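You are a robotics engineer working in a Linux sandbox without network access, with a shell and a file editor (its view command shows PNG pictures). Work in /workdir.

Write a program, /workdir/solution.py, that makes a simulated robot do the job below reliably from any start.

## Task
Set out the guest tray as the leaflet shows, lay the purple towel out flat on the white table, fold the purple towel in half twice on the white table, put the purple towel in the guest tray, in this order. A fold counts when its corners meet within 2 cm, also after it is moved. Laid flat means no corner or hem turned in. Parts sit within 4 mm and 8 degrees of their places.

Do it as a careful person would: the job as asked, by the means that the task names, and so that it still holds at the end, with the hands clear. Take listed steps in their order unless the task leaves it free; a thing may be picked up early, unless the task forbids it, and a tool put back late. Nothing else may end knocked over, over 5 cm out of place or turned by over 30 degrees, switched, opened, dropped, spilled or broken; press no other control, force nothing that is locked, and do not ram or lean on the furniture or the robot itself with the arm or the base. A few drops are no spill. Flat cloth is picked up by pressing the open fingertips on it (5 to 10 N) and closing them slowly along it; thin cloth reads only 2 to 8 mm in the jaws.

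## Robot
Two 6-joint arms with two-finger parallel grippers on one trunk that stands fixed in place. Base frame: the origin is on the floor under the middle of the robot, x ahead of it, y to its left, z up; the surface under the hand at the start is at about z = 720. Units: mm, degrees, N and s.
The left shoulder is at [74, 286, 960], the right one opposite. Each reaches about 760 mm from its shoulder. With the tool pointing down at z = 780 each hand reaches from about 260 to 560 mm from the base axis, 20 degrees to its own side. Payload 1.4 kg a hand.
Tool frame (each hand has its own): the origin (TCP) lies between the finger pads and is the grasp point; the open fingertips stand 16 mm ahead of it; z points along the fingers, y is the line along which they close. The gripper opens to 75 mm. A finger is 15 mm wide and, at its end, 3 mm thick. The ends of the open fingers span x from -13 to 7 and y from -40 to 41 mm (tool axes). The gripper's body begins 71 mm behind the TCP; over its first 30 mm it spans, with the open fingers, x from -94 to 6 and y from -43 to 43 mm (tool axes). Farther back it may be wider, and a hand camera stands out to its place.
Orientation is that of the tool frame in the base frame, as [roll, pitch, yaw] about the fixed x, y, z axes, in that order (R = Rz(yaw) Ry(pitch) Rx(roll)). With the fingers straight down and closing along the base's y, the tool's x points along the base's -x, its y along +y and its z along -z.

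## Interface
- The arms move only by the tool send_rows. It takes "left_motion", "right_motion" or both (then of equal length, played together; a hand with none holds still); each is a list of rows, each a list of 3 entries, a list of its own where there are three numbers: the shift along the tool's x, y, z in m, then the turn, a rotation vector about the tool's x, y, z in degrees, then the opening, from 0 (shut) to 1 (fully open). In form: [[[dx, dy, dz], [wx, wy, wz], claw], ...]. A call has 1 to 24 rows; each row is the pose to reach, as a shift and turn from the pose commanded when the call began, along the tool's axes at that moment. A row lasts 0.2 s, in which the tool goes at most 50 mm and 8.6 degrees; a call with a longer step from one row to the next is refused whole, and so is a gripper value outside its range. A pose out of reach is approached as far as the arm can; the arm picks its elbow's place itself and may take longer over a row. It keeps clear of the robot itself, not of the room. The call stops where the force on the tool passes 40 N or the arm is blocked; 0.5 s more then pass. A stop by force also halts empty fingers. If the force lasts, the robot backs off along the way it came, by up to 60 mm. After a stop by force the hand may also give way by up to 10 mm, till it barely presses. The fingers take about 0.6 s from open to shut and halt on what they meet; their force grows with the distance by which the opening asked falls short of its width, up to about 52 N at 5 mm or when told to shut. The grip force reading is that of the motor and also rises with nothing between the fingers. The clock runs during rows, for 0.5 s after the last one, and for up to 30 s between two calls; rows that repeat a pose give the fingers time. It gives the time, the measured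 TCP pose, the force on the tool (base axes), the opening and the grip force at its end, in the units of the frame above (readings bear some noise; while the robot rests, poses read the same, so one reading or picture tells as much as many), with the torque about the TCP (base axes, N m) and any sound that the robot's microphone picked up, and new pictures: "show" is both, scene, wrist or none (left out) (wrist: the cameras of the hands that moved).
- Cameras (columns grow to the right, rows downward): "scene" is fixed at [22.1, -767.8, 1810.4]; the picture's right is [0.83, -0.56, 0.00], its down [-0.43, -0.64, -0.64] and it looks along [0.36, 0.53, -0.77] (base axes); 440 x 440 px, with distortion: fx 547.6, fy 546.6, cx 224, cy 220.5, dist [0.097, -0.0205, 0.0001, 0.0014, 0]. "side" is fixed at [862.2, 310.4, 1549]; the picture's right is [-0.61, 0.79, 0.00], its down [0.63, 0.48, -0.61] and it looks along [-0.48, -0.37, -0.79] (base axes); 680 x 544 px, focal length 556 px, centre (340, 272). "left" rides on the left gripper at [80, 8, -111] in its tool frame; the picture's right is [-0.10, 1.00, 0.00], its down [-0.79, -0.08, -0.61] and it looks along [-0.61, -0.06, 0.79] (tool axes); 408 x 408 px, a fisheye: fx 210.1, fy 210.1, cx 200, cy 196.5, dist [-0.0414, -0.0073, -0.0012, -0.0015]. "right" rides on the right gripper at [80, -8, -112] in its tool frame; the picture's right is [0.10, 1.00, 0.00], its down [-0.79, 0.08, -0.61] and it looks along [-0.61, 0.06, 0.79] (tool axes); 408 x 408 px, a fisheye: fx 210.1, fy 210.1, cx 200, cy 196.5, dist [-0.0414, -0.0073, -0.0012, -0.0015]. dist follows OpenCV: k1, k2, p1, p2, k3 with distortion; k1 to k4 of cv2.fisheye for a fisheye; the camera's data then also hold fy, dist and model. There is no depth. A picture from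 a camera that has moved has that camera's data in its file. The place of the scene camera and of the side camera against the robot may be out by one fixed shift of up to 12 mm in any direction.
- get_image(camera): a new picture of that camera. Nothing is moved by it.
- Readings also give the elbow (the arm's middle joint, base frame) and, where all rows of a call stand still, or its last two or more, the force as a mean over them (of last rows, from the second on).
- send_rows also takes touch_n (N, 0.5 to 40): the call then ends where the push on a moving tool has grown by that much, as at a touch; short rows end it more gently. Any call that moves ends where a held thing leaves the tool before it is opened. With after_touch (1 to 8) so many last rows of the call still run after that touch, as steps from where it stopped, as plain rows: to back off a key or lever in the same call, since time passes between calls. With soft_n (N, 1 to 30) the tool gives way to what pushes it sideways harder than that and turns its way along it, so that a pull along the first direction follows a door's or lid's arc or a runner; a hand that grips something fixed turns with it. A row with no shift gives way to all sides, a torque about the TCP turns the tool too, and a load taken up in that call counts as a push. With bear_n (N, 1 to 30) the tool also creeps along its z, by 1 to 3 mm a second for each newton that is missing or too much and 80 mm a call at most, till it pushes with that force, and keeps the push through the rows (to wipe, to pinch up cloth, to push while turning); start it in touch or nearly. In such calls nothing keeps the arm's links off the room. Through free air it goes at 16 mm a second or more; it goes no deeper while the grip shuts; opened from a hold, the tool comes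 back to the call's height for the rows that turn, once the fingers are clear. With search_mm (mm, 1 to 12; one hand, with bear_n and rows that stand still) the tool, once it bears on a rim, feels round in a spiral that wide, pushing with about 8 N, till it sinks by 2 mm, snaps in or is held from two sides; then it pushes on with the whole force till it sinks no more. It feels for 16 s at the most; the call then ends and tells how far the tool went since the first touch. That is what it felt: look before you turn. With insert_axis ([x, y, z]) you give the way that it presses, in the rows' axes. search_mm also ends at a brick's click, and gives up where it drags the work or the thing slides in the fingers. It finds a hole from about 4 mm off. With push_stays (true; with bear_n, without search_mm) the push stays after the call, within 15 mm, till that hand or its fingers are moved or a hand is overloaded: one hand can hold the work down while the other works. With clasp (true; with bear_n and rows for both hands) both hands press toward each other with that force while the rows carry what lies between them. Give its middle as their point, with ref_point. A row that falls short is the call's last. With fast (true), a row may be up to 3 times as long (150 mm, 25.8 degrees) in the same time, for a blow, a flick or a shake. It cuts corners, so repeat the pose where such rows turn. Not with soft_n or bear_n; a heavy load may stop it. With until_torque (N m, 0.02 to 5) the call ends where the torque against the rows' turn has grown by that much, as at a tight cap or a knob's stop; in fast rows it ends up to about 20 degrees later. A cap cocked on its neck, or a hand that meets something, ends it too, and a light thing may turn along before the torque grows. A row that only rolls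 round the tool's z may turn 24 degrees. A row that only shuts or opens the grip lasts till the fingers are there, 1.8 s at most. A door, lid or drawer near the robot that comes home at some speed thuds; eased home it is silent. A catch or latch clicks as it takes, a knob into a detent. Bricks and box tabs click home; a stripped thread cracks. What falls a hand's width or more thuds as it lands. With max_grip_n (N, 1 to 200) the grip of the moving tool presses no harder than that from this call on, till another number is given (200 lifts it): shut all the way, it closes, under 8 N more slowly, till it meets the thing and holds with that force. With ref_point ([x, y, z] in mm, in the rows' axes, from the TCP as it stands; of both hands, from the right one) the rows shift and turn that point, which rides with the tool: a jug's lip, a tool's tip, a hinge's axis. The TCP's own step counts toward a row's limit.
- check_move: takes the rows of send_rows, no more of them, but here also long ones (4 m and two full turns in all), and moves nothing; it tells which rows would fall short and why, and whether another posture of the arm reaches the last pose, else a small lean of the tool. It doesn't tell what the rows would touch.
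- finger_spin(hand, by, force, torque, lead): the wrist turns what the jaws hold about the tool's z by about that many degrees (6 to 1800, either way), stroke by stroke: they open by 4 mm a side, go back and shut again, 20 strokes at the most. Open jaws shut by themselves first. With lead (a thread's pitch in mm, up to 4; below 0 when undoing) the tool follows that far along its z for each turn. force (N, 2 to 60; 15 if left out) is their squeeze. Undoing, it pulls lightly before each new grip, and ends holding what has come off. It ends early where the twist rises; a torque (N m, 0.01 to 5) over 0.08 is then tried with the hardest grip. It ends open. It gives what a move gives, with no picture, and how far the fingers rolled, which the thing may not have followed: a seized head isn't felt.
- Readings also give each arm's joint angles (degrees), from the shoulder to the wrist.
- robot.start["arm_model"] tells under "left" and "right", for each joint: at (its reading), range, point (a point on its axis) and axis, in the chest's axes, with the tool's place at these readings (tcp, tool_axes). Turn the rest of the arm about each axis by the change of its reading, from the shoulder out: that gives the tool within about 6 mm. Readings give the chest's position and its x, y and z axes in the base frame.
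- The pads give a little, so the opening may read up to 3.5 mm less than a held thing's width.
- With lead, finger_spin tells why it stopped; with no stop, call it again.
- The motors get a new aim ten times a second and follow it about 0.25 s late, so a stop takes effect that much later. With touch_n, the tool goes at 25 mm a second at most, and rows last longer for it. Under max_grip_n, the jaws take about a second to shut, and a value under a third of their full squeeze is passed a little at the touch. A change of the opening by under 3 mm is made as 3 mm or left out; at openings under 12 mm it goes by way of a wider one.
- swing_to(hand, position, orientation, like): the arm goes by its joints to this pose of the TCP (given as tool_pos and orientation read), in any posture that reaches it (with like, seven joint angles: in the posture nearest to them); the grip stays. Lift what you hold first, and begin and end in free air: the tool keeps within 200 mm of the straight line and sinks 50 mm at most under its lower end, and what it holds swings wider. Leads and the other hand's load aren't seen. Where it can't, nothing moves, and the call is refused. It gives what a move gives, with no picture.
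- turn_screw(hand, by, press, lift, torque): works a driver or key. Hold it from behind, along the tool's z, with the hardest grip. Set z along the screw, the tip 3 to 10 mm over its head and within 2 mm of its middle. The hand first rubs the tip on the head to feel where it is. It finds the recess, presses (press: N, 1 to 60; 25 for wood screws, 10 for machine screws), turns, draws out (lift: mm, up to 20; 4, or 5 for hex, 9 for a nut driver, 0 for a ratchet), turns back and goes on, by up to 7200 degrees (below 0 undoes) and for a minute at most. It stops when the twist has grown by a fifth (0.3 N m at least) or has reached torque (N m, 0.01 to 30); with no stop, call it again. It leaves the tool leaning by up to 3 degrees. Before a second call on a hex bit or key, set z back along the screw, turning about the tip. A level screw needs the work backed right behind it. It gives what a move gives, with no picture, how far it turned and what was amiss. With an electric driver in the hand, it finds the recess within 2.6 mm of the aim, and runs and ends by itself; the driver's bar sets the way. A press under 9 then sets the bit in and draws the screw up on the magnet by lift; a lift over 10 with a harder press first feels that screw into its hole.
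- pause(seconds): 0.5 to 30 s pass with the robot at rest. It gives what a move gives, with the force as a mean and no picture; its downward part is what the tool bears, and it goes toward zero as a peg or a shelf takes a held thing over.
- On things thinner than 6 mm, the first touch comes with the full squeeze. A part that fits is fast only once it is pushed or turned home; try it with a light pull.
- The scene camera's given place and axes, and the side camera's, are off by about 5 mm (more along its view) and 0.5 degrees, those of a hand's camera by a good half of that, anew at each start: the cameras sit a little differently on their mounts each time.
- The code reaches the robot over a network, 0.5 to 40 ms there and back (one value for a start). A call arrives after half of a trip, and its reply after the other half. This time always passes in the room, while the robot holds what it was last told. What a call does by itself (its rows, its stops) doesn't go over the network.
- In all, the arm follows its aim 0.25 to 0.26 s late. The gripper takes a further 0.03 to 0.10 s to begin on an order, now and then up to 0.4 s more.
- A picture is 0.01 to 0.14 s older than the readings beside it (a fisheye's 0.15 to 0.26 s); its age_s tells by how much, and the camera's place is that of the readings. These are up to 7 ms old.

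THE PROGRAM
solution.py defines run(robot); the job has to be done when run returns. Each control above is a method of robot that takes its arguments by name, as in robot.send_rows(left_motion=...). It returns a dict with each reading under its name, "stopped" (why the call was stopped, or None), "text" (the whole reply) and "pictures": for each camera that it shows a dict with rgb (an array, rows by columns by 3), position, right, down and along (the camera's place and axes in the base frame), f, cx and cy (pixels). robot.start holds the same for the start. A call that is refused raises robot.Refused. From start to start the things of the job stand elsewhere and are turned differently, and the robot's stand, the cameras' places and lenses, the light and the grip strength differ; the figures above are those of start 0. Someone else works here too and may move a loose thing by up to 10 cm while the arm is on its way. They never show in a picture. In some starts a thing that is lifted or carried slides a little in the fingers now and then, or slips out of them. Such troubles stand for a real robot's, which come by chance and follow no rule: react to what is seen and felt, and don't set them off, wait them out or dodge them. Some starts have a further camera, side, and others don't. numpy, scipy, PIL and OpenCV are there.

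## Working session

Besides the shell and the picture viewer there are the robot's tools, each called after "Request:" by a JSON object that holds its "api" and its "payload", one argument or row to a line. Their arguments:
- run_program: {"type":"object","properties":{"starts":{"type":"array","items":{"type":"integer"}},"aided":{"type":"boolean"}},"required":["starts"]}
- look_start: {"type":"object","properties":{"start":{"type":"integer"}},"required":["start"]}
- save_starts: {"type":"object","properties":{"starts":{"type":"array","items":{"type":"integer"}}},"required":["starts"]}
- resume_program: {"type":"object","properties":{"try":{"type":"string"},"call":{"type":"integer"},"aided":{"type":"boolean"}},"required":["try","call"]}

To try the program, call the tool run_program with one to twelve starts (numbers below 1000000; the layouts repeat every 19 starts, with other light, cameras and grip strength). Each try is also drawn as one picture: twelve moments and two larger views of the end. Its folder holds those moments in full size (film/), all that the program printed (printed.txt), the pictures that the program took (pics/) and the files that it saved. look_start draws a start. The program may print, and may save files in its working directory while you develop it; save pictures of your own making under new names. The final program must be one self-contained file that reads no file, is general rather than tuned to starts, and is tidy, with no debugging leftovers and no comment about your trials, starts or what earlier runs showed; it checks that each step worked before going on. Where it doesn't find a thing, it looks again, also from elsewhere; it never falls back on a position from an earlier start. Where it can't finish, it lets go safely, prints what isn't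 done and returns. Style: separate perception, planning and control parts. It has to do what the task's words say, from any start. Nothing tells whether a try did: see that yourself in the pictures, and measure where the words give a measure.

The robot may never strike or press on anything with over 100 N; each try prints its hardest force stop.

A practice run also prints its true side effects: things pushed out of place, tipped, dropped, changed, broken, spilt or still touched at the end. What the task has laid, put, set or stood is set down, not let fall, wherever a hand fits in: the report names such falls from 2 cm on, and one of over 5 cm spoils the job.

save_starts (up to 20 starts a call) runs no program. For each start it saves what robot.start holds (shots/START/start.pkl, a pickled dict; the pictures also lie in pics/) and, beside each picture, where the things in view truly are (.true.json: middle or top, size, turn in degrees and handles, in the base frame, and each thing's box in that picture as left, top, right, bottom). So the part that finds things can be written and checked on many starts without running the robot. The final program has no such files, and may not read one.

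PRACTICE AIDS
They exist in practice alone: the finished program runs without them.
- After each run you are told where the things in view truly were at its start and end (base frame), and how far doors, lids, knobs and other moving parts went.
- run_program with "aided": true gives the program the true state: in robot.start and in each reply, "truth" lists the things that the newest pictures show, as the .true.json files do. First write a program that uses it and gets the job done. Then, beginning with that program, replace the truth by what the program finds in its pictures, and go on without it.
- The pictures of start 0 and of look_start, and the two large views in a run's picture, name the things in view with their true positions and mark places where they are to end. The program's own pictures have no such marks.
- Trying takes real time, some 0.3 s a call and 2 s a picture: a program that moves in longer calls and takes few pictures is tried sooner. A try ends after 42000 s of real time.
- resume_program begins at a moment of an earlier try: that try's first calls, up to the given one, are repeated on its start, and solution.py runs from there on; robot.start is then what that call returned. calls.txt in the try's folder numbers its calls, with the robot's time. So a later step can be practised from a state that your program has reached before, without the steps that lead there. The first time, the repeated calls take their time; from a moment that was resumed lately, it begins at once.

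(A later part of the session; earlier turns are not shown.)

Request:
{"api": "run_program", "payload": {
  "starts": [2,3,7,9,16,0,5,15,1,12,17,18],
  "aided": true
}}

```text
start 2: the program ran to its end; ended at 234 s after 163 calls; force stops 0; side effects: none; picture: runs/022_start2/film.png
truly, at the start (base frame, mm): small shampoo bottle middle [415.0, -435.0, 770.0], turned -83.0 degrees; small conditioner bottle middle [488.0, -356.0, 770.0], turned -94.0 degrees; small body wash bottle middle [480.0, -435.0, 770.0], turned -97.0 degrees; small lotion bottle middle [415.0, -365.0, 770.0], turned -97.0 degrees; china soap dish middle [325.0, -373.0, 736.0], turned -88.0 degrees; guest soap middle [240.0, -445.0, 739.0], turned -92.0 degrees; cotton pad jar middle [354.0, -460.0, 756.0], turned -68.0 degrees; wooden jar lid middle [228.0, -370.0, 737.0], turned -88.0 degrees; purple towel middle [569.0, 234.0, 733.0], its own corners [[618.0, 57.0, 727.0], [711.0, 312.0, 723.0], [489.0, 411.0, 725.0], [426.0, 160.0, 723.0]], 54% lying open; white table top [565.0, -310.0, 720.0], turned -90.0 degrees; guest tray top [355.0, -105.0, 734.0], turned -90.0 degrees; bamboo guest tray middle [355.0, -162.0, 741.0], turned -90.0 degrees; green work board middle [345.0, -240.0, 724.0], turned -90.0 degrees
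truly, at the end (base frame, mm): small shampoo bottle middle [415.0, -435.0, 770.0], turned -83.0 degrees; small conditioner bottle middle [488.0, -356.0, 770.0], turned -94.0 degrees; small body wash bottle middle [480.0, -435.0, 770.0], turned -97.0 degrees; small lotion bottle middle [415.0, -365.0, 770.0], turned -97.0 degrees; china soap dish middle [325.0, -373.0, 736.0], turned -88.0 degrees; guest soap middle [240.0, -445.0, 739.0], turned -92.0 degrees; cotton pad jar middle [354.0, -460.0, 756.0], turned -68.0 degrees; wooden jar lid middle [228.0, -370.0, 737.0], turned -88.0 degrees; purple towel middle [346.0, -120.0, 754.0], its own corners [[268.0, -190.0, 761.0], [289.0, -177.0, 737.0], [261.0, -181.0, 739.0], [263.0, -192.0, 748.0]], 21% lying open; white table top [565.0, -310.0, 720.0], turned -90.0 degrees; guest tray top [355.0, -105.0, 734.0], turned -90.0 degrees; bamboo guest tray middle [355.0, -162.0, 741.0], turned -90.0 degrees; green work board middle [345.0, -240.0, 724.0], turned -90.0 degrees; guest tray leaflet middle [666.0, -341.0, 853.0], turned -91.0 degrees

start 3: the program ran to its end; ended at 204 s after 146 calls; force stops 0; side effects: none; picture: runs/022_start3/film.png
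truly, at the start (base frame, mm): small shampoo bottle middle [415.0, -535.0, 770.0], turned -83.0 degrees; small conditioner bottle middle [472.0, -473.0, 770.0], turned -117.0 degrees; small body wash bottle middle [494.0, -548.0, 770.0], turned 58.0 degrees; small lotion bottle middle [415.0, -465.0, 770.0], turned -97.0 degrees; china soap dish middle [325.0, -473.0, 736.0], turned -88.0 degrees; guest soap middle [240.0, -545.0, 739.0], turned -92.0 degrees; cotton pad jar middle [308.0, -548.0, 756.0], turned 90.0 degrees; wooden jar lid middle [228.0, -470.0, 737.0], turned -88.0 degrees; purple towel middle [564.0, 101.0, 733.0], its own corners [[630.0, -70.0, 727.0], [698.0, 193.0, 723.0], [467.0, 269.0, 725.0], [429.0, 14.0, 723.0]], 54% lying open; white table top [565.0, -410.0, 720.0], turned -90.0 degrees; guest tray top [355.0, -205.0, 734.0], turned -90.0 degrees; bamboo guest tray middle [355.0, -262.0, 741.0], turned -90.0 degrees; green work board middle [345.0, -340.0, 724.0], turned -90.0 degrees
truly, at the end (base frame, mm): small shampoo bottle middle [415.0, -535.0, 770.0], turned -83.0 degrees; small conditioner bottle middle [472.0, -473.0, 770.0], turned -117.0 degrees; small body wash bottle middle [494.0, -548.0, 770.0], turned 58.0 degrees; small lotion bottle middle [415.0, -465.0, 770.0], turned -97.0 degrees; china soap dish middle [325.0, -473.0, 736.0], turned -88.0 degrees; guest soap middle [240.0, -545.0, 739.0], turned -92.0 degrees; cotton pad jar middle [308.0, -548.0, 756.0], turned 90.0 degrees; wooden jar lid middle [228.0, -470.0, 737.0], turned -88.0 degrees; purple towel middle [338.0, -215.0, 751.0], its own corners [[254.0, -278.0, 761.0], [244.0, -268.0, 737.0], [246.0, -280.0, 742.0], [240.0, -282.0, 747.0]],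 24% lying open; white table top [565.0, -410.0, 720.0], turned -90.0 degrees; guest tray top [355.0, -205.0, 734.0], turned -90.0 degrees; bamboo guest tray middle [355.0, -262.0, 741.0], turned -90.0 degrees; green work board middle [345.0, -340.0, 724.0], turned -90.0 degrees; guest tray leaflet middle [680.0, -424.0, 853.0], turned -94.0 degrees

start 7: the program ran to its end; ended at 244 s after 173 calls; force stops 0; side effects: none; picture: runs/022_start7/film.png
truly, at the start (base frame, mm): small shampoo bottle middle [402.0, -365.0, 770.0], turned -173.0 degrees; small conditioner bottle middle [480.0, -265.0, 770.0], turned -84.0 degrees; small body wash bottle middle [480.0, -335.0, 770.0], turned -97.0 degrees; small lotion bottle middle [415.0, -265.0, 770.0], turned -97.0 degrees; china soap dish middle [325.0, -273.0, 736.0], turned -88.0 degrees; guest soap middle [240.0, -345.0, 739.0], turned -92.0 degrees; cotton pad jar middle [337.0, -353.0, 756.0], turned -90.0 degrees; wooden jar lid middle [228.0, -270.0, 737.0], turned -88.0 degrees; purple towel middle [464.0, 329.0, 733.0], its own corners [[498.0, 149.0, 727.0], [612.0, 396.0, 723.0], [398.0, 512.0, 725.0], [316.0, 268.0, 723.0]], 54% lying open; white table top [565.0, -210.0, 720.0], turned -90.0 degrees; guest tray top [355.0, -5.0, 734.0], turned -90.0 degrees; bamboo guest tray middle [355.0, -62.0, 741.0], turned -90.0 degrees; green work board middle [345.0, -140.0, 724.0], turned -90.0 degrees
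truly, at the end (base frame, mm): small shampoo bottle middle [402.0, -365.0, 770.0], turned -173.0 degrees; small conditioner bottle middle [480.0, -265.0, 770.0], turned -84.0 degrees; small body wash bottle middle [480.0, -335.0, 770.0], turned -97.0 degrees; small lotion bottle middle [415.0, -265.0, 770.0], turned -97.0 degrees; china soap dish middle [325.0, -273.0, 736.0], turned -88.0 degrees; guest soap middle [240.0, -345.0, 739.0], turned -92.0 degrees; cotton pad jar middle [337.0, -353.0, 756.0], turned -90.0 degrees; wooden jar lid middle [228.0, -270.0, 737.0], turned -88.0 degrees; purple towel middle [338.0, -6.0, 751.0], its own corners [[254.0, -62.0, 766.0], [260.0, -53.0, 736.0], [243.0, -69.0, 746.0], [261.0, -81.0, 752.0]], 24% lying open; white table top [565.0, -210.0, 720.0], turned -90.0 degrees; guest tray top [355.0, -5.0, 734.0], turned -90.0 degrees; bamboo guest tray middle [355.0, -62.0, 741.0], turned -90.0 degrees; green work board middle [345.0, -140.0, 724.0], turned -90.0 degrees; guest tray leaflet middle [671.0, -221.0, 853.0], turned -104.0 degrees

start 9: the program ran to its end; ended at 216 s after 155 calls; force stops 0; side effects: none; picture: runs/022_start9/film.png
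truly, at the start (base frame, mm): small shampoo bottle middle [515.0, -335.0, 770.0], turned -83.0 degrees; small conditioner bottle middle [580.0, -265.0, 770.0], turned -84.0 degrees; small body wash bottle middle [580.0, -335.0, 770.0], turned -97.0 degrees; small lotion bottle middle [515.0, -265.0, 770.0], turned -97.0 degrees; china soap dish middle [425.0, -273.0, 736.0], turned -88.0 degrees; guest soap middle [367.0, -366.0, 739.0], turned 102.0 degrees; cotton pad jar middle [437.0, -353.0, 756.0], turned -90.0 degrees; wooden jar lid middle [328.0, -270.0, 737.0], turned -88.0 degrees; purple towel middle [586.0, 359.0, 733.0], its own corners [[662.0, 192.0, 727.0], [714.0, 458.0, 723.0], [479.0, 522.0, 725.0], [456.0, 265.0, 723.0]], 54% lying open; guest tray top [455.0, -5.0, 734.0], turned -90.0 degrees; bamboo guest tray middle [455.0, -62.0, 741.0], turned -90.0 degrees; green work board middle [445.0, -140.0, 724.0], turned -90.0 degrees
truly, at the end (base frame, mm): small shampoo bottle middle [515.0, -335.0, 770.0], turned -83.0 degrees; small conditioner bottle middle [580.0, -265.0, 770.0], turned -84.0 degrees; small body wash bottle middle [580.0, -335.0, 770.0], turned -97.0 degrees; small lotion bottle middle [515.0, -265.0, 770.0], turned -97.0 degrees; china soap dish middle [425.0, -273.0, 736.0], turned -88.0 degrees; guest soap middle [367.0, -366.0, 739.0], turned 102.0 degrees; cotton pad jar middle [437.0, -353.0, 756.0], turned -90.0 degrees; wooden jar lid middle [328.0, -270.0, 737.0], turned -88.0 degrees; purple towel middle [439.0, -2.0, 751.0], its own corners [[350.0, -56.0, 769.0], [363.0, -37.0, 736.0], [337.0, -49.0, 743.0], [352.0, -75.0, 756.0]], 25% lying open; white table top [665.0, -210.0, 720.0], turned -90.0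 degrees; guest tray top [455.0, -5.0, 734.0], turned -90.0 degrees; bamboo guest tray middle [455.0, -62.0, 741.0], turned -90.0 degrees; green work board middle [445.0, -140.0, 724.0], turned -90.0 degrees; guest tray leaflet middle [742.0, -105.0, 853.0], turned -89.0 degrees

start 16: the program ran to its end; ended at 215 s after 146 calls; force stops 0; side effects: none; picture: runs/022_start16/film.png
truly, at the start (base frame, mm): small shampoo bottle middle [415.0, -335.0, 770.0], turned -83.0 degrees; small conditioner bottle middle [494.0, -282.0, 770.0], turned -4.0 degrees; small body wash bottle middle [480.0, -335.0, 770.0], turned -97.0 degrees; small lotion bottle middle [415.0, -265.0, 770.0], turned -97.0 degrees; china soap dish middle [325.0, -273.0, 736.0], turned -88.0 degrees; guest soap middle [240.0, -345.0, 739.0], turned -92.0 degrees; cotton pad jar middle [337.0, -353.0, 756.0], turned -90.0 degrees; wooden jar lid middle [228.0, -270.0, 737.0], turned -88.0 degrees; purple towel middle [537.0, 313.0, 733.0], its own corners [[638.0, 160.0, 727.0], [647.0, 431.0, 723.0], [405.0, 456.0, 725.0], [424.0, 199.0, 723.0]], 55% lying open; white table top [565.0, -210.0, 720.0], turned -90.0 degrees; guest tray top [355.0, -5.0, 734.0], turned -90.0 degrees; bamboo guest tray middle [355.0, -62.0, 741.0], turned -90.0 degrees; green work board middle [345.0, -140.0, 724.0], turned -90.0 degrees
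truly, at the end (base frame, mm): small shampoo bottle middle [415.0, -335.0, 770.0], turned -83.0 degrees; small conditioner bottle middle [494.0, -282.0, 770.0], turned -4.0 degrees; small body wash bottle middle [480.0, -335.0, 770.0], turned -97.0 degrees; small lotion bottle middle [415.0, -265.0, 770.0], turned -97.0 degrees; china soap dish middle [325.0, -273.0, 736.0], turned -88.0 degrees; guest soap middle [240.0, -345.0, 739.0], turned -92.0 degrees; cotton pad jar middle [337.0, -353.0, 756.0], turned -90.0 degrees; wooden jar lid middle [228.0, -270.0, 737.0], turned -88.0 degrees; purple towel middle [338.0, -10.0, 749.0], its own corners [[269.0, -89.0, 755.0], [230.0, -66.0, 737.0], [246.0, -76.0, 742.0], [274.0, -92.0, 742.0]], 25% lying open; white table top [565.0, -210.0, 720.0], turned -90.0 degrees; guest tray top [355.0, -5.0, 734.0], turned -90.0 degrees; bamboo guest tray middle [355.0, -62.0, 741.0], turned -90.0 degrees; green work board middle [345.0, -140.0, 724.0], turned -90.0 degrees; guest tray leaflet middle [700.0, -156.0, 853.0], turned -93.0 degrees

start 0: the program ran to its end; ended at 197 s after 137 calls; force stops 0; side effects: none; picture: runs/022_start0/film.png
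truly, at the start (base frame, mm): small shampoo bottle middle [465.0, -385.0, 770.0], turned -83.0 degrees; small conditioner bottle middle [530.0, -315.0, 770.0], turned -84.0 degrees; small body wash bottle middle [530.0, -385.0, 770.0], turned -97.0 degrees; small lotion bottle middle [465.0, -315.0, 770.0], turned -97.0 degrees; china soap dish middle [375.0, -323.0, 736.0], turned -88.0 degrees; guest soap middle [290.0, -395.0, 739.0], turned -92.0 degrees; cotton pad jar middle [387.0, -403.0, 756.0], turned -90.0 degrees; wooden jar lid middle [278.0, -320.0, 737.0], turned -88.0 degrees; purple towel middle [584.0, 277.0, 733.0], its own corners [[713.0, 147.0, 727.0], [669.0, 414.0, 723.0], [427.0, 391.0, 725.0], [495.0, 143.0, 723.0]], 53% lying open; white table top [615.0, -260.0, 720.0], turned -90.0 degrees; guest tray top [405.0, -55.0, 734.0], turned -90.0 degrees; green work board middle [395.0, -190.0, 724.0], turned -90.0 degrees; bamboo guest tray middle [405.0, -112.0, 741.0], turned -90.0 degrees; guest tray leaflet middle [755.0, -262.0, 853.0], turned -97.0 degrees
truly, at the end (base frame, mm): small shampoo bottle middle [465.0, -385.0, 770.0], turned -83.0 degrees; small conditioner bottle middle [530.0, -315.0, 770.0], turned -84.0 degrees; small body wash bottle middle [530.0, -385.0, 770.0], turned -97.0 degrees; small lotion bottle middle [465.0, -315.0, 770.0], turned -97.0 degrees; china soap dish middle [375.0, -323.0, 736.0], turned -88.0 degrees; guest soap middle [290.0, -395.0, 739.0], turned -92.0 degrees; cotton pad jar middle [387.0, -403.0, 756.0], turned -90.0 degrees; wooden jar lid middle [278.0, -320.0, 737.0], turned -88.0 degrees; purple towel middle [384.0, -49.0, 752.0], its own corners [[293.0, -98.0, 771.0], [311.0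, -89.0, 736.0], [287.0, -105.0, 749.0], [292.0, -114.0, 756.0]], 23% lying open; white table top [615.0, -260.0, 720.0], turned -90.0 degrees; guest tray top [405.0, -55.0, 734.0], turned -90.0 degrees; bamboo guest tray middle [405.0, -112.0, 741.0], turned -90.0 degrees; green work board middle [395.0, -190.0, 724.0], turned -90.0 degrees

start 5: the program ran to its end; ended at 232 s after 167 calls; force stops 0; side effects: none; picture: runs/022_start5/film.png
truly, at the start (base frame, mm): small shampoo bottle middle [412.0, -472.0, 770.0], turned -106.0 degrees; small conditioner bottle middle [480.0, -415.0, 770.0], turned -84.0 degrees; small body wash bottle middle [480.0, -485.0, 770.0], turned -97.0 degrees; small lotion bottle middle [415.0, -415.0, 770.0], turned -97.0 degrees; china soap dish middle [325.0, -423.0, 736.0], turned -88.0 degrees; guest soap middle [240.0, -495.0, 739.0], turned -92.0 degrees; cotton pad jar middle [337.0, -503.0, 756.0], turned -90.0 degrees; wooden jar lid middle [228.0, -420.0, 737.0], turned -88.0 degrees; purple towel middle [529.0, 171.0, 733.0], its own corners [[549.0, -11.0, 727.0], [681.0, 226.0, 723.0], [477.0, 358.0, 725.0], [376.0, 121.0, 723.0]], 54% lying open; white table top [565.0, -360.0, 720.0], turned -90.0 degrees; guest tray top [355.0, -155.0, 734.0], turned -90.0 degrees; green work board middle [345.0, -290.0, 724.0], turned -90.0 degrees; bamboo guest tray middle [355.0, -212.0, 741.0], turned -90.0 degrees; guest tray leaflet middle [673.0, -268.0, 853.0], turned -99.0 degrees
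truly, at the end (base frame, mm): small shampoo bottle middle [412.0, -472.0, 770.0], turned -106.0 degrees; small conditioner bottle middle [480.0, -415.0, 770.0], turned -84.0 degrees; small body wash bottle middle [480.0, -485.0, 770.0], turned -97.0 degrees; small lotion bottle middle [415.0, -415.0, 770.0], turned -97.0 degrees; china soap dish middle [325.0, -423.0, 736.0], turned -88.0 degrees; guest soap middle [240.0, -495.0, 739.0], turned -92.0 degrees; cotton pad jar middle [337.0, -503.0, 756.0], turned -90.0 degrees; wooden jar lid middle [228.0, -420.0, 737.0], turned -88.0 degrees; purple towel middle [328.0, -156.0, 750.0], its own corners [[243.0, -209.0, 761.0], [230.0, -206.0, 737.0], [230.0, -213.0, 742.0], [235.0, -227.0, 753.0]], 25% lying open; white table top [565.0, -360.0, 720.0], turned -90.0 degrees; guest tray top [355.0, -155.0, 734.0], turned -90.0 degrees; bamboo guest tray middle [355.0, -212.0, 741.0], turned -90.0 degrees; green work board middle [345.0, -290.0, 724.0], turned -90.0 degrees; guest tray leaflet middle [673.0, -268.0, 853.0], turned -99.0 degrees

start 15: the program ran to its end; ended at 234 s after 162 calls; force stops 0; side effects: none; picture: runs/022_start15/film.png
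truly, at the start (base frame, mm): small shampoo bottle middle [465.0, -485.0, 770.0], turned -83.0 degrees; small conditioner bottle middle [536.0, -403.0, 770.0], turned 105.0 degrees; small body wash bottle middle [531.0, -505.0, 770.0], turned 138.0 degrees; small lotion bottle middle [448.0, -434.0, 770.0], turned -6.0 degrees; china soap dish middle [375.0, -423.0, 736.0], turned -88.0 degrees; guest soap middle [290.0, -495.0, 739.0], turned -92.0 degrees; cotton pad jar middle [387.0, -503.0, 756.0], turned -90.0 degrees; wooden jar lid middle [278.0, -420.0, 737.0], turned -88.0 degrees; purple towel middle [588.0, 177.0, 733.0], its own corners [[658.0, 8.0, 727.0], [719.0, 272.0, 723.0], [486.0, 343.0, 725.0], [455.0, 87.0, 723.0]], 54% lying open; white table top [615.0, -360.0, 720.0], turned -90.0 degrees; guest tray top [405.0, -155.0, 734.0], turned -90.0 degrees; bamboo guest tray middle [405.0, -212.0, 741.0], turned -90.0 degrees; green work board middle [395.0, -290.0, 724.0], turned -90.0 degrees
truly, at the end (base frame, mm): small shampoo bottle middle [465.0, -485.0, 770.0], turned -83.0 degrees; small conditioner bottle middle [536.0, -403.0, 770.0], turned 105.0 degrees; small body wash bottle middle [531.0, -505.0, 770.0], turned 138.0 degrees; small lotion bottle middle [448.0, -434.0, 770.0], turned -6.0 degrees; china soap dish middle [375.0, -423.0, 736.0], turned -88.0 degrees; guest soap middle [290.0, -495.0, 739.0], turned -92.0 degrees; cotton pad jar middle [387.0, -503.0, 756.0], turned -90.0 degrees; wooden jar lid middle [278.0, -420.0, 737.0], turned -88.0 degrees; purple towel middle [377.0, -184.0, 753.0], its own corners [[266.0, -221.0, 763.0], [299.0, -184.0, 736.0], [280.0, -207.0, 737.0], [279.0, -229.0, 759.0]], 24%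 lying open; white table top [615.0, -360.0, 720.0], turned -90.0 degrees; guest tray top [405.0, -155.0, 734.0], turned -90.0 degrees; bamboo guest tray middle [405.0, -212.0, 741.0], turned -90.0 degrees; green work board middle [395.0, -290.0, 724.0], turned -90.0 degrees; guest tray leaflet middle [736.0, -355.0, 853.0], turned -75.0 degrees

start 1: the program ran to its end; ended at 244 s after 166 calls; force stops 0; side effects: none; picture: runs/022_start1/film.png
truly, at the start (base frame, mm): small shampoo bottle middle [420.0, -409.0, 770.0], turned 45.0 degrees; small conditioner bottle middle [495.0, -301.0, 770.0], turned 177.0 degrees; small body wash bottle middle [480.0, -385.0, 770.0], turned -97.0 degrees; small lotion bottle middle [396.0, -299.0, 770.0], turned -4.0 degrees; china soap dish middle [325.0, -323.0, 736.0], turned -88.0 degrees; guest soap middle [240.0, -395.0, 739.0], turned -92.0 degrees; cotton pad jar middle [337.0, -403.0, 756.0], turned -90.0 degrees; wooden jar lid middle [228.0, -320.0, 737.0], turned -88.0 degrees; purple towel middle [547.0, 276.0, 733.0], its own corners [[581.0, 96.0, 727.0], [695.0, 342.0, 723.0], [482.0, 459.0, 725.0], [399.0, 215.0, 723.0]], 54% lying open; white table top [565.0, -260.0, 720.0], turned -90.0 degrees; guest tray top [355.0, -55.0, 734.0], turned -90.0 degrees; bamboo guest tray middle [355.0, -112.0, 741.0], turned -90.0 degrees; green work board middle [345.0, -190.0, 724.0], turned -90.0 degrees; guest tray leaflet middle [648.0, -135.0, 853.0], turned -89.0 degrees
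truly, at the end (base frame, mm): small shampoo bottle middle [420.0, -409.0, 770.0], turned 45.0 degrees; small conditioner bottle middle [495.0, -301.0, 770.0], turned 177.0 degrees; small body wash bottle middle [480.0, -385.0, 770.0], turned -97.0 degrees; small lotion bottle middle [396.0, -299.0, 770.0], turned -4.0 degrees; china soap dish middle [325.0, -323.0, 736.0], turned -88.0 degrees; guest soap middle [240.0, -395.0, 739.0], turned -92.0 degrees; cotton pad jar middle [337.0, -403.0, 756.0], turned -90.0 degrees; wooden jar lid middle [228.0, -320.0, 737.0], turned -88.0 degrees; purple towel middle [304.0, -15.0, 757.0], its own corners [[230.0, 10.0, 748.0], [395.0, 53.0, 723.0], [344.0, 64.0, 734.0], [259.0, -117.0, 737.0]], 25% lying open; white table top [565.0, -260.0, 720.0], turned -90.0 degrees; guest tray top [355.0, -55.0, 734.0], turned -90.0 degrees; bamboo guest tray middle [355.0, -112.0, 741.0], turned -90.0 degrees; green work board middle [345.0, -190.0, 724.0], turned -90.0 degrees; guest tray leaflet middle [648.0, -135.0, 853.0], turned -89.0 degrees

start 12: the program ran to its end; ended at 231 s after 160 calls; force stops 0; side effects: none; picture: runs/022_start12/film.png
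truly, at the start (base frame, mm): small shampoo bottle middle [407.0, -429.0, 770.0], turned -24.0 degrees; small conditioner bottle middle [475.0, -351.0, 770.0], turned 54.0 degrees; small body wash bottle middle [480.0, -435.0, 770.0], turned -97.0 degrees; small lotion bottle middle [415.0, -365.0, 770.0], turned -97.0 degrees; china soap dish middle [325.0, -373.0, 736.0], turned -88.0 degrees; guest soap middle [240.0, -445.0, 739.0], turned -92.0 degrees; cotton pad jar middle [337.0, -453.0, 756.0], turned -90.0 degrees; wooden jar lid middle [228.0, -370.0, 737.0], turned -88.0 degrees; purple towel middle [529.0, 217.0, 733.0], its own corners [[585.0, 42.0, 727.0], [668.0, 300.0, 723.0], [442.0, 391.0, 725.0], [389.0, 138.0, 723.0]], 54% lying open; white table top [565.0, -310.0, 720.0], turned -90.0 degrees; guest tray top [355.0, -105.0, 734.0], turned -90.0 degrees; bamboo guest tray middle [355.0, -162.0, 741.0], turned -90.0 degrees; green work board middle [345.0, -240.0, 724.0], turned -90.0 degrees
truly, at the end (base frame, mm): small shampoo bottle middle [407.0, -429.0, 770.0], turned -24.0 degrees; small conditioner bottle middle [475.0, -351.0, 770.0], turned 54.0 degrees; small body wash bottle middle [480.0, -435.0, 770.0], turned -97.0 degrees; small lotion bottle middle [415.0, -365.0, 770.0], turned -97.0 degrees; china soap dish middle [325.0, -373.0, 736.0], turned -88.0 degrees; guest soap middle [240.0, -445.0, 739.0], turned -92.0 degrees; cotton pad jar middle [337.0, -453.0, 756.0], turned -90.0 degrees; wooden jar lid middle [228.0, -370.0, 737.0], turned -88.0 degrees; purple towel middle [311.0, -80.0, 755.0], its own corners [[343.0, 8.0, 751.0], [222.0, -147.0, 763.0], [247.0, -190.0, 737.0], [296.0, 1.0, 754.0]], 31% lying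 open; white table top [565.0, -310.0, 720.0], turned -90.0 degrees; guest tray top [355.0, -105.0, 734.0], turned -90.0 degrees; bamboo guest tray middle [355.0, -162.0, 741.0], turned -90.0 degrees; green work board middle [345.0, -240.0, 724.0], turned -90.0 degrees; guest tray leaflet middle [651.0, -344.0, 853.0], turned -91.0 degrees

start 17: the program ran to its end; ended at 199 s after 139 calls; force stops 0; side effects: none; picture: runs/022_start17/film.png
truly, at the start (base frame, mm): small shampoo bottle middle [415.0, -485.0, 770.0], turned -83.0 degrees; small conditioner bottle middle [480.0, -415.0, 770.0], turned -84.0 degrees; small body wash bottle middle [461.0, -468.0, 770.0], turned 93.0 degrees; small lotion bottle middle [415.0, -415.0, 770.0], turned -97.0 degrees; china soap dish middle [325.0, -423.0, 736.0], turned -88.0 degrees; guest soap middle [262.0, -506.0, 739.0], turned 169.0 degrees; cotton pad jar middle [337.0, -503.0, 756.0], turned -90.0 degrees; wooden jar lid middle [228.0, -420.0, 737.0], turned -88.0 degrees; purple towel middle [559.0, 180.0, 733.0], its own corners [[576.0, -3.0, 727.0], [712.0, 232.0, 723.0], [511.0, 368.0, 725.0], [406.0, 132.0, 723.0]], 54% lying open; white table top [565.0, -360.0, 720.0], turned -90.0 degrees; guest tray top [355.0, -155.0, 734.0], turned -90.0 degrees; green work board middle [345.0, -290.0, 724.0], turned -90.0 degrees; bamboo guest tray middle [355.0, -212.0, 741.0], turned -90.0 degrees; guest tray leaflet middle [698.0, -356.0, 853.0], turned -74.0 degrees
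truly, at the end (base frame, mm): small shampoo bottle middle [415.0, -485.0, 770.0], turned -83.0 degrees; small conditioner bottle middle [480.0, -415.0, 770.0], turned -84.0 degrees; small body wash bottle middle [461.0, -468.0, 770.0], turned 93.0 degrees; small lotion bottle middle [415.0, -415.0, 770.0], turned -97.0 degrees; china soap dish middle [325.0, -423.0, 736.0], turned -88.0 degrees; guest soap middle [262.0, -506.0, 739.0], turned 169.0 degrees; cotton pad jar middle [337.0, -503.0, 756.0], turned -90.0 degrees; wooden jar lid middle [228.0, -420.0, 737.0], turned -88.0 degrees; purple towel middle [325.0, -162.0, 750.0], its own corners [[227.0, -214.0, 762.0], [254.0, -209.0, 736.0], [232.0, -225.0, 746.0], [231.0, -229.0, 753.0]], 24% lying open; white table top [565.0, -360.0, 720.0], turned -90.0 degrees; guest tray top [355.0, -155.0, 734.0], turned -90.0 degrees; bamboo guest tray middle [355.0, -212.0, 741.0], turned -90.0 degrees; green work board middle [345.0, -290.0, 724.0], turned -90.0 degrees; guest tray leaflet middle [698.0, -356.0, 853.0], turned -74.0 degrees

start 18: the program ran to its end; ended at 213 s after 146 calls; force stops 0; side effects: none; picture: runs/022_start18/film.png
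truly, at the start (base frame, mm): small shampoo bottle middle [428.0, -343.0, 770.0], turned 45.0 degrees; small conditioner bottle middle [480.0, -265.0, 770.0], turned -84.0 degrees; small body wash bottle middle [491.0, -368.0, 770.0], turned 47.0 degrees; small lotion bottle middle [415.0, -265.0, 770.0], turned -97.0 degrees; china soap dish middle [325.0, -273.0, 736.0], turned -88.0 degrees; guest soap middle [272.0, -354.0, 739.0], turned -6.0 degrees; cotton pad jar middle [337.0, -353.0, 756.0], turned -90.0 degrees; wooden jar lid middle [228.0, -270.0, 737.0], turned -88.0 degrees; purple towel middle [481.0, 336.0, 733.0], its own corners [[573.0, 177.0, 727.0], [598.0, 447.0, 723.0], [358.0, 486.0, 725.0], [362.0, 228.0, 723.0]], 53% lying open; white table top [565.0, -210.0, 720.0], turned -90.0 degrees; guest tray top [355.0, -5.0, 734.0], turned -90.0 degrees; bamboo guest tray middle [355.0, -62.0, 741.0], turned -90.0 degrees; green work board middle [345.0, -140.0, 724.0], turned -90.0 degrees; guest tray leaflet middle [646.0, -248.0, 853.0], turned -88.0 degrees
truly, at the end (base frame, mm): small shampoo bottle middle [428.0, -343.0, 770.0], turned 45.0 degrees; small conditioner bottle middle [480.0, -265.0, 770.0], turned -84.0 degrees; small body wash bottle middle [491.0, -368.0, 770.0], turned 47.0 degrees; small lotion bottle middle [415.0, -265.0, 770.0], turned -97.0 degrees; china soap dish middle [325.0, -273.0, 736.0], turned -88.0 degrees; guest soap middle [272.0, -354.0, 739.0], turned -6.0 degrees; cotton pad jar middle [337.0, -353.0, 756.0], turned -90.0 degrees; wooden jar lid middle [228.0, -270.0, 737.0], turned -88.0 degrees; purple towel middle [352.0, -11.0, 757.0], its own corners [[279.0, -79.0, 752.0], [251.0, -53.0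, 737.0], [276.0, -79.0, 739.0], [277.0, -74.0, 746.0]], 20% lying open; white table top [565.0, -210.0, 720.0], turned -90.0 degrees; guest tray top [355.0, -5.0, 734.0], turned -90.0 degrees; bamboo guest tray middle [355.0, -62.0, 741.0], turned -90.0 degrees; green work board middle [345.0, -140.0, 724.0], turned -90.0 degrees; guest tray leaflet middle [646.0, -248.0, 853.0], turned -88.0 degrees
```

```bash
cd /workdir && python t42.py 022; grep -h "over" runs/022_start*/out.txt | grep -v TRUE | tr '\n' ' '; cat t39.py
```

```text
(u hemward, v outward, z)
(0,26,32,30)  3 F[4,0,6|18,20,12]750 T[4,0,5|19,20,12]749 F[5,0,5|4,7,10|-15,12,26]=23 F[-1,4,5|-7,5,11|-11,-13,24]=20 A[-2,5,5|-8,4,11|-11,-14,25]=21 E[-2,12,5|4,14,10|-10,10,24]=15 w 8.4/3.1 7.8/6.5 15.5
(0,26,38,36)  2 F[5,-7,6|-3,17,11]758 T[5,-7,6|-4,16,13]751 F[5,-7,6|7,-4,12|9,-10,22]=13 F[5,3,6|3,5,12|9,7,22]=11 A[5,3,6|2,4,12|9,6,22]=11 E[28,4,2|26,15,11|21,13,24]=30 w 4.4/2.9 7.4/6.1 7.7 14.2 16.8
(0,26,38,36)  9 F[6,-9,4|7,12,12]753 T[5,-8,4|6,12,12]749 F[5,-4,3|-8,14,23|-11,-3,26]=22 F[3,4,4|-17,-10,19|3,-11,25]=24 A[3,5,4|-18,-10,19|3,-11,25]=26 E[26,12,7|11,38,20|13,19,33]=40 w 4.0/3.4 6.3/7.6 10.7 16.0
(0,26,44,40)  7 F[2,-4,5|-3,8,12]739 T[4,-2,5|-5,5,13]739 F[3,-2,5|-24,14,12|-19,-6,28]=31 F[0,2,5|-15,-22,8|5,-17,25]=28 A[0,1,5|-14,-23,8|6,-17,25]=28 E[17,16,10|-1,28,16|6,9,30]=28 w 3.9/3.1 5.9/7.4 7.8 15.2 16.0
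(0,48,32,30)  0 F[5,-3,6|3,8,14]740 T[5,-2,6|2,8,13]738 F[5,-2,5|-6,15,17|-7,-3,26]=20 F[0,3,6|-14,-4,17|6,-3,21]=20 A[1,3,5|-14,-5,11|7,-4,24]=21 E[24,16,13|19,25,20|18,9,35]=31 w 4.1/5.2 7.5/7.0 16.5
(0,48,38,36) 15 F[6,-6,5|8,15,14]752 T[6,-7,5|8,14,14]748 F[7,-5,5|1,3,12|2,-8,18]=11 F[3,5,5|-5,0,14|8,2,19]=13 A[3,5,5|-5,0,14|8,2,19]=13 E[19,23,1|20,45,23|33,37,27]=50 w 4.1/2.7 6.3/8.4 14.8 15.0 15.7
(0,48,38,36) 16 F[-2,-1,6|-5,10,11]740 T[-2,-2,6|-11,-14,11]744 F[-2,-1,5|-16,21,19|-6,0,23]=26 F[2,-3,5|-28,-17,7|-5,-5,23]=33 A[2,-3,6|-28,-18,5|-5,-6,24]=34 E[-16,10,5|-44,26,5|-39,23,18]=51 w 4.3/2.9 8.1/9.7 14.2 15.5
(0,48,44,40)  5 F[6,-9,5|4,12,13]745 T[6,-8,5|4,11,13]743 F[4,-6,5|-11,20,19|-21,-1,24]=30 F[4,3,5|-22,-12,19|1,-19,26]=30 A[4,3,5|-23,-13,15|0,-20,24]=31 E[0,7,5|-5,21,16|-13,3,24]=22 w 6.4/2.9 4.3/7.8 6.1 6.1 17.1
(1,70,28,0) 12 F[-36,-6,37|-44,15,9]760 T[-34,-3,35|-56,12,11]758 F[-38,2,31|-55,-15,26|-15,-32,20]=57 F[-5,-41,30|14,-56,26|31,-16,16]=58 A[-4,-43,30|15,-57,25|31,-17,16]=59 E[-25,43,-26|-74,-148,-9|-121,-155,-12]=220 w 7.6/3.7 6.4 9.2 8.5 7.8
(1,70,36,0)  1 F[4,-15,8|8,9,13]754 T[5,-14,8|7,8,13]745 F[5,-14,7|5,-6,13|-5,-12,22]=15 F[14,5,6|6,4,12|15,-3,20]=15 A[14,5,6|6,4,12|14,-3,20]=15 E[51,-11,11|136,170,14|165,43,25]=218 w 8.1/3.0 8.1 3.0 3.7 4.1
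(1,90,28,0) 18 F[0,-7,6|3,13,12]750 T[-1,-6,6|1,10,13]741 F[-2,-1,6|0,-18,12|-1,-19,18]=19 F[2,-2,6|17,-1,11|18,-1,17]=18 A[2,-3,6|18,-1,11|18,-1,17]=18 E[-25,26,2|-26,21,9|-28,26,15]=38 w 4.5/2.9 8.6 9.3 16.3
(1,90,36,0) 17 F[5,0,5|7,16,12]751 T[5,0,5|8,16,12]748 F[5,1,5|2,-5,13|6,-18,17]=19 F[-1,2,5|5,1,12|19,6,16]=20 A[-1,2,5|5,1,12|19,5,16]=20 E[22,16,10|23,20,17|27,5,26]=30 w 4.1/3.1 8.3 16.4
over 15 over 22 over 1 over -6 over 19 over 24 over 3 over 5 over 3 over 4 over -6 over -6 over -2 over -1 over -3 over 1 over 13 over 17 over 20 over 17 over 2 over 7 over 18 over 19 import sys,re
from dbg import *
# t39.py run tag[,tag..] cols scale starts crop : the last picture before each tag
run,tags,cols,sc=sys.argv[1],sys.argv[2].split(','),int(sys.argv[3]),float(sys.argv[4]);ims=[];lab=[]
starts=sys.argv[5].split(',') if len(sys.argv)>5 and sys.argv[5]!='all' else [f.split('start')[1] for f in sorted(glob.glob(f'runs/{run}_start*'))]
r0,r1,c0,c1=map(int,sys.argv[6].split(',')) if len(sys.argv)>6 else (0,290,0,408)
for s in starts:
    r=f'{run}_start{s}';log=logs(r);L=open(f'runs/{r}/out.txt').read().split('\n')
    for tag in tags:
        m=[l for l in L if ' '+tag in l]
        if not m: continue
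        N=int(m[-1].split()[0][1:]);n=max(k for k in range(N+1) if log[k][2].get('pictures'))
        im=np.asarray(list(log[n][2]['pictures'].values())[0]['rgb'])[r0:r1,c0:c1,::-1]
        ims.append(np.ascontiguousarray((255*(im/255.)**.7).astype(np.uint8)));lab.append(f'{s} {tag}')
mont(ims,'tmp/a.png',cols,sc,lab)
```

```bash
cd /workdir && python t39.py 022 "TOWEL FOLD2,TOWEL FIXED,held,over,down,TOWEL END" 6 0.75 2,7,0,15,17
```

```text
(no output)
```

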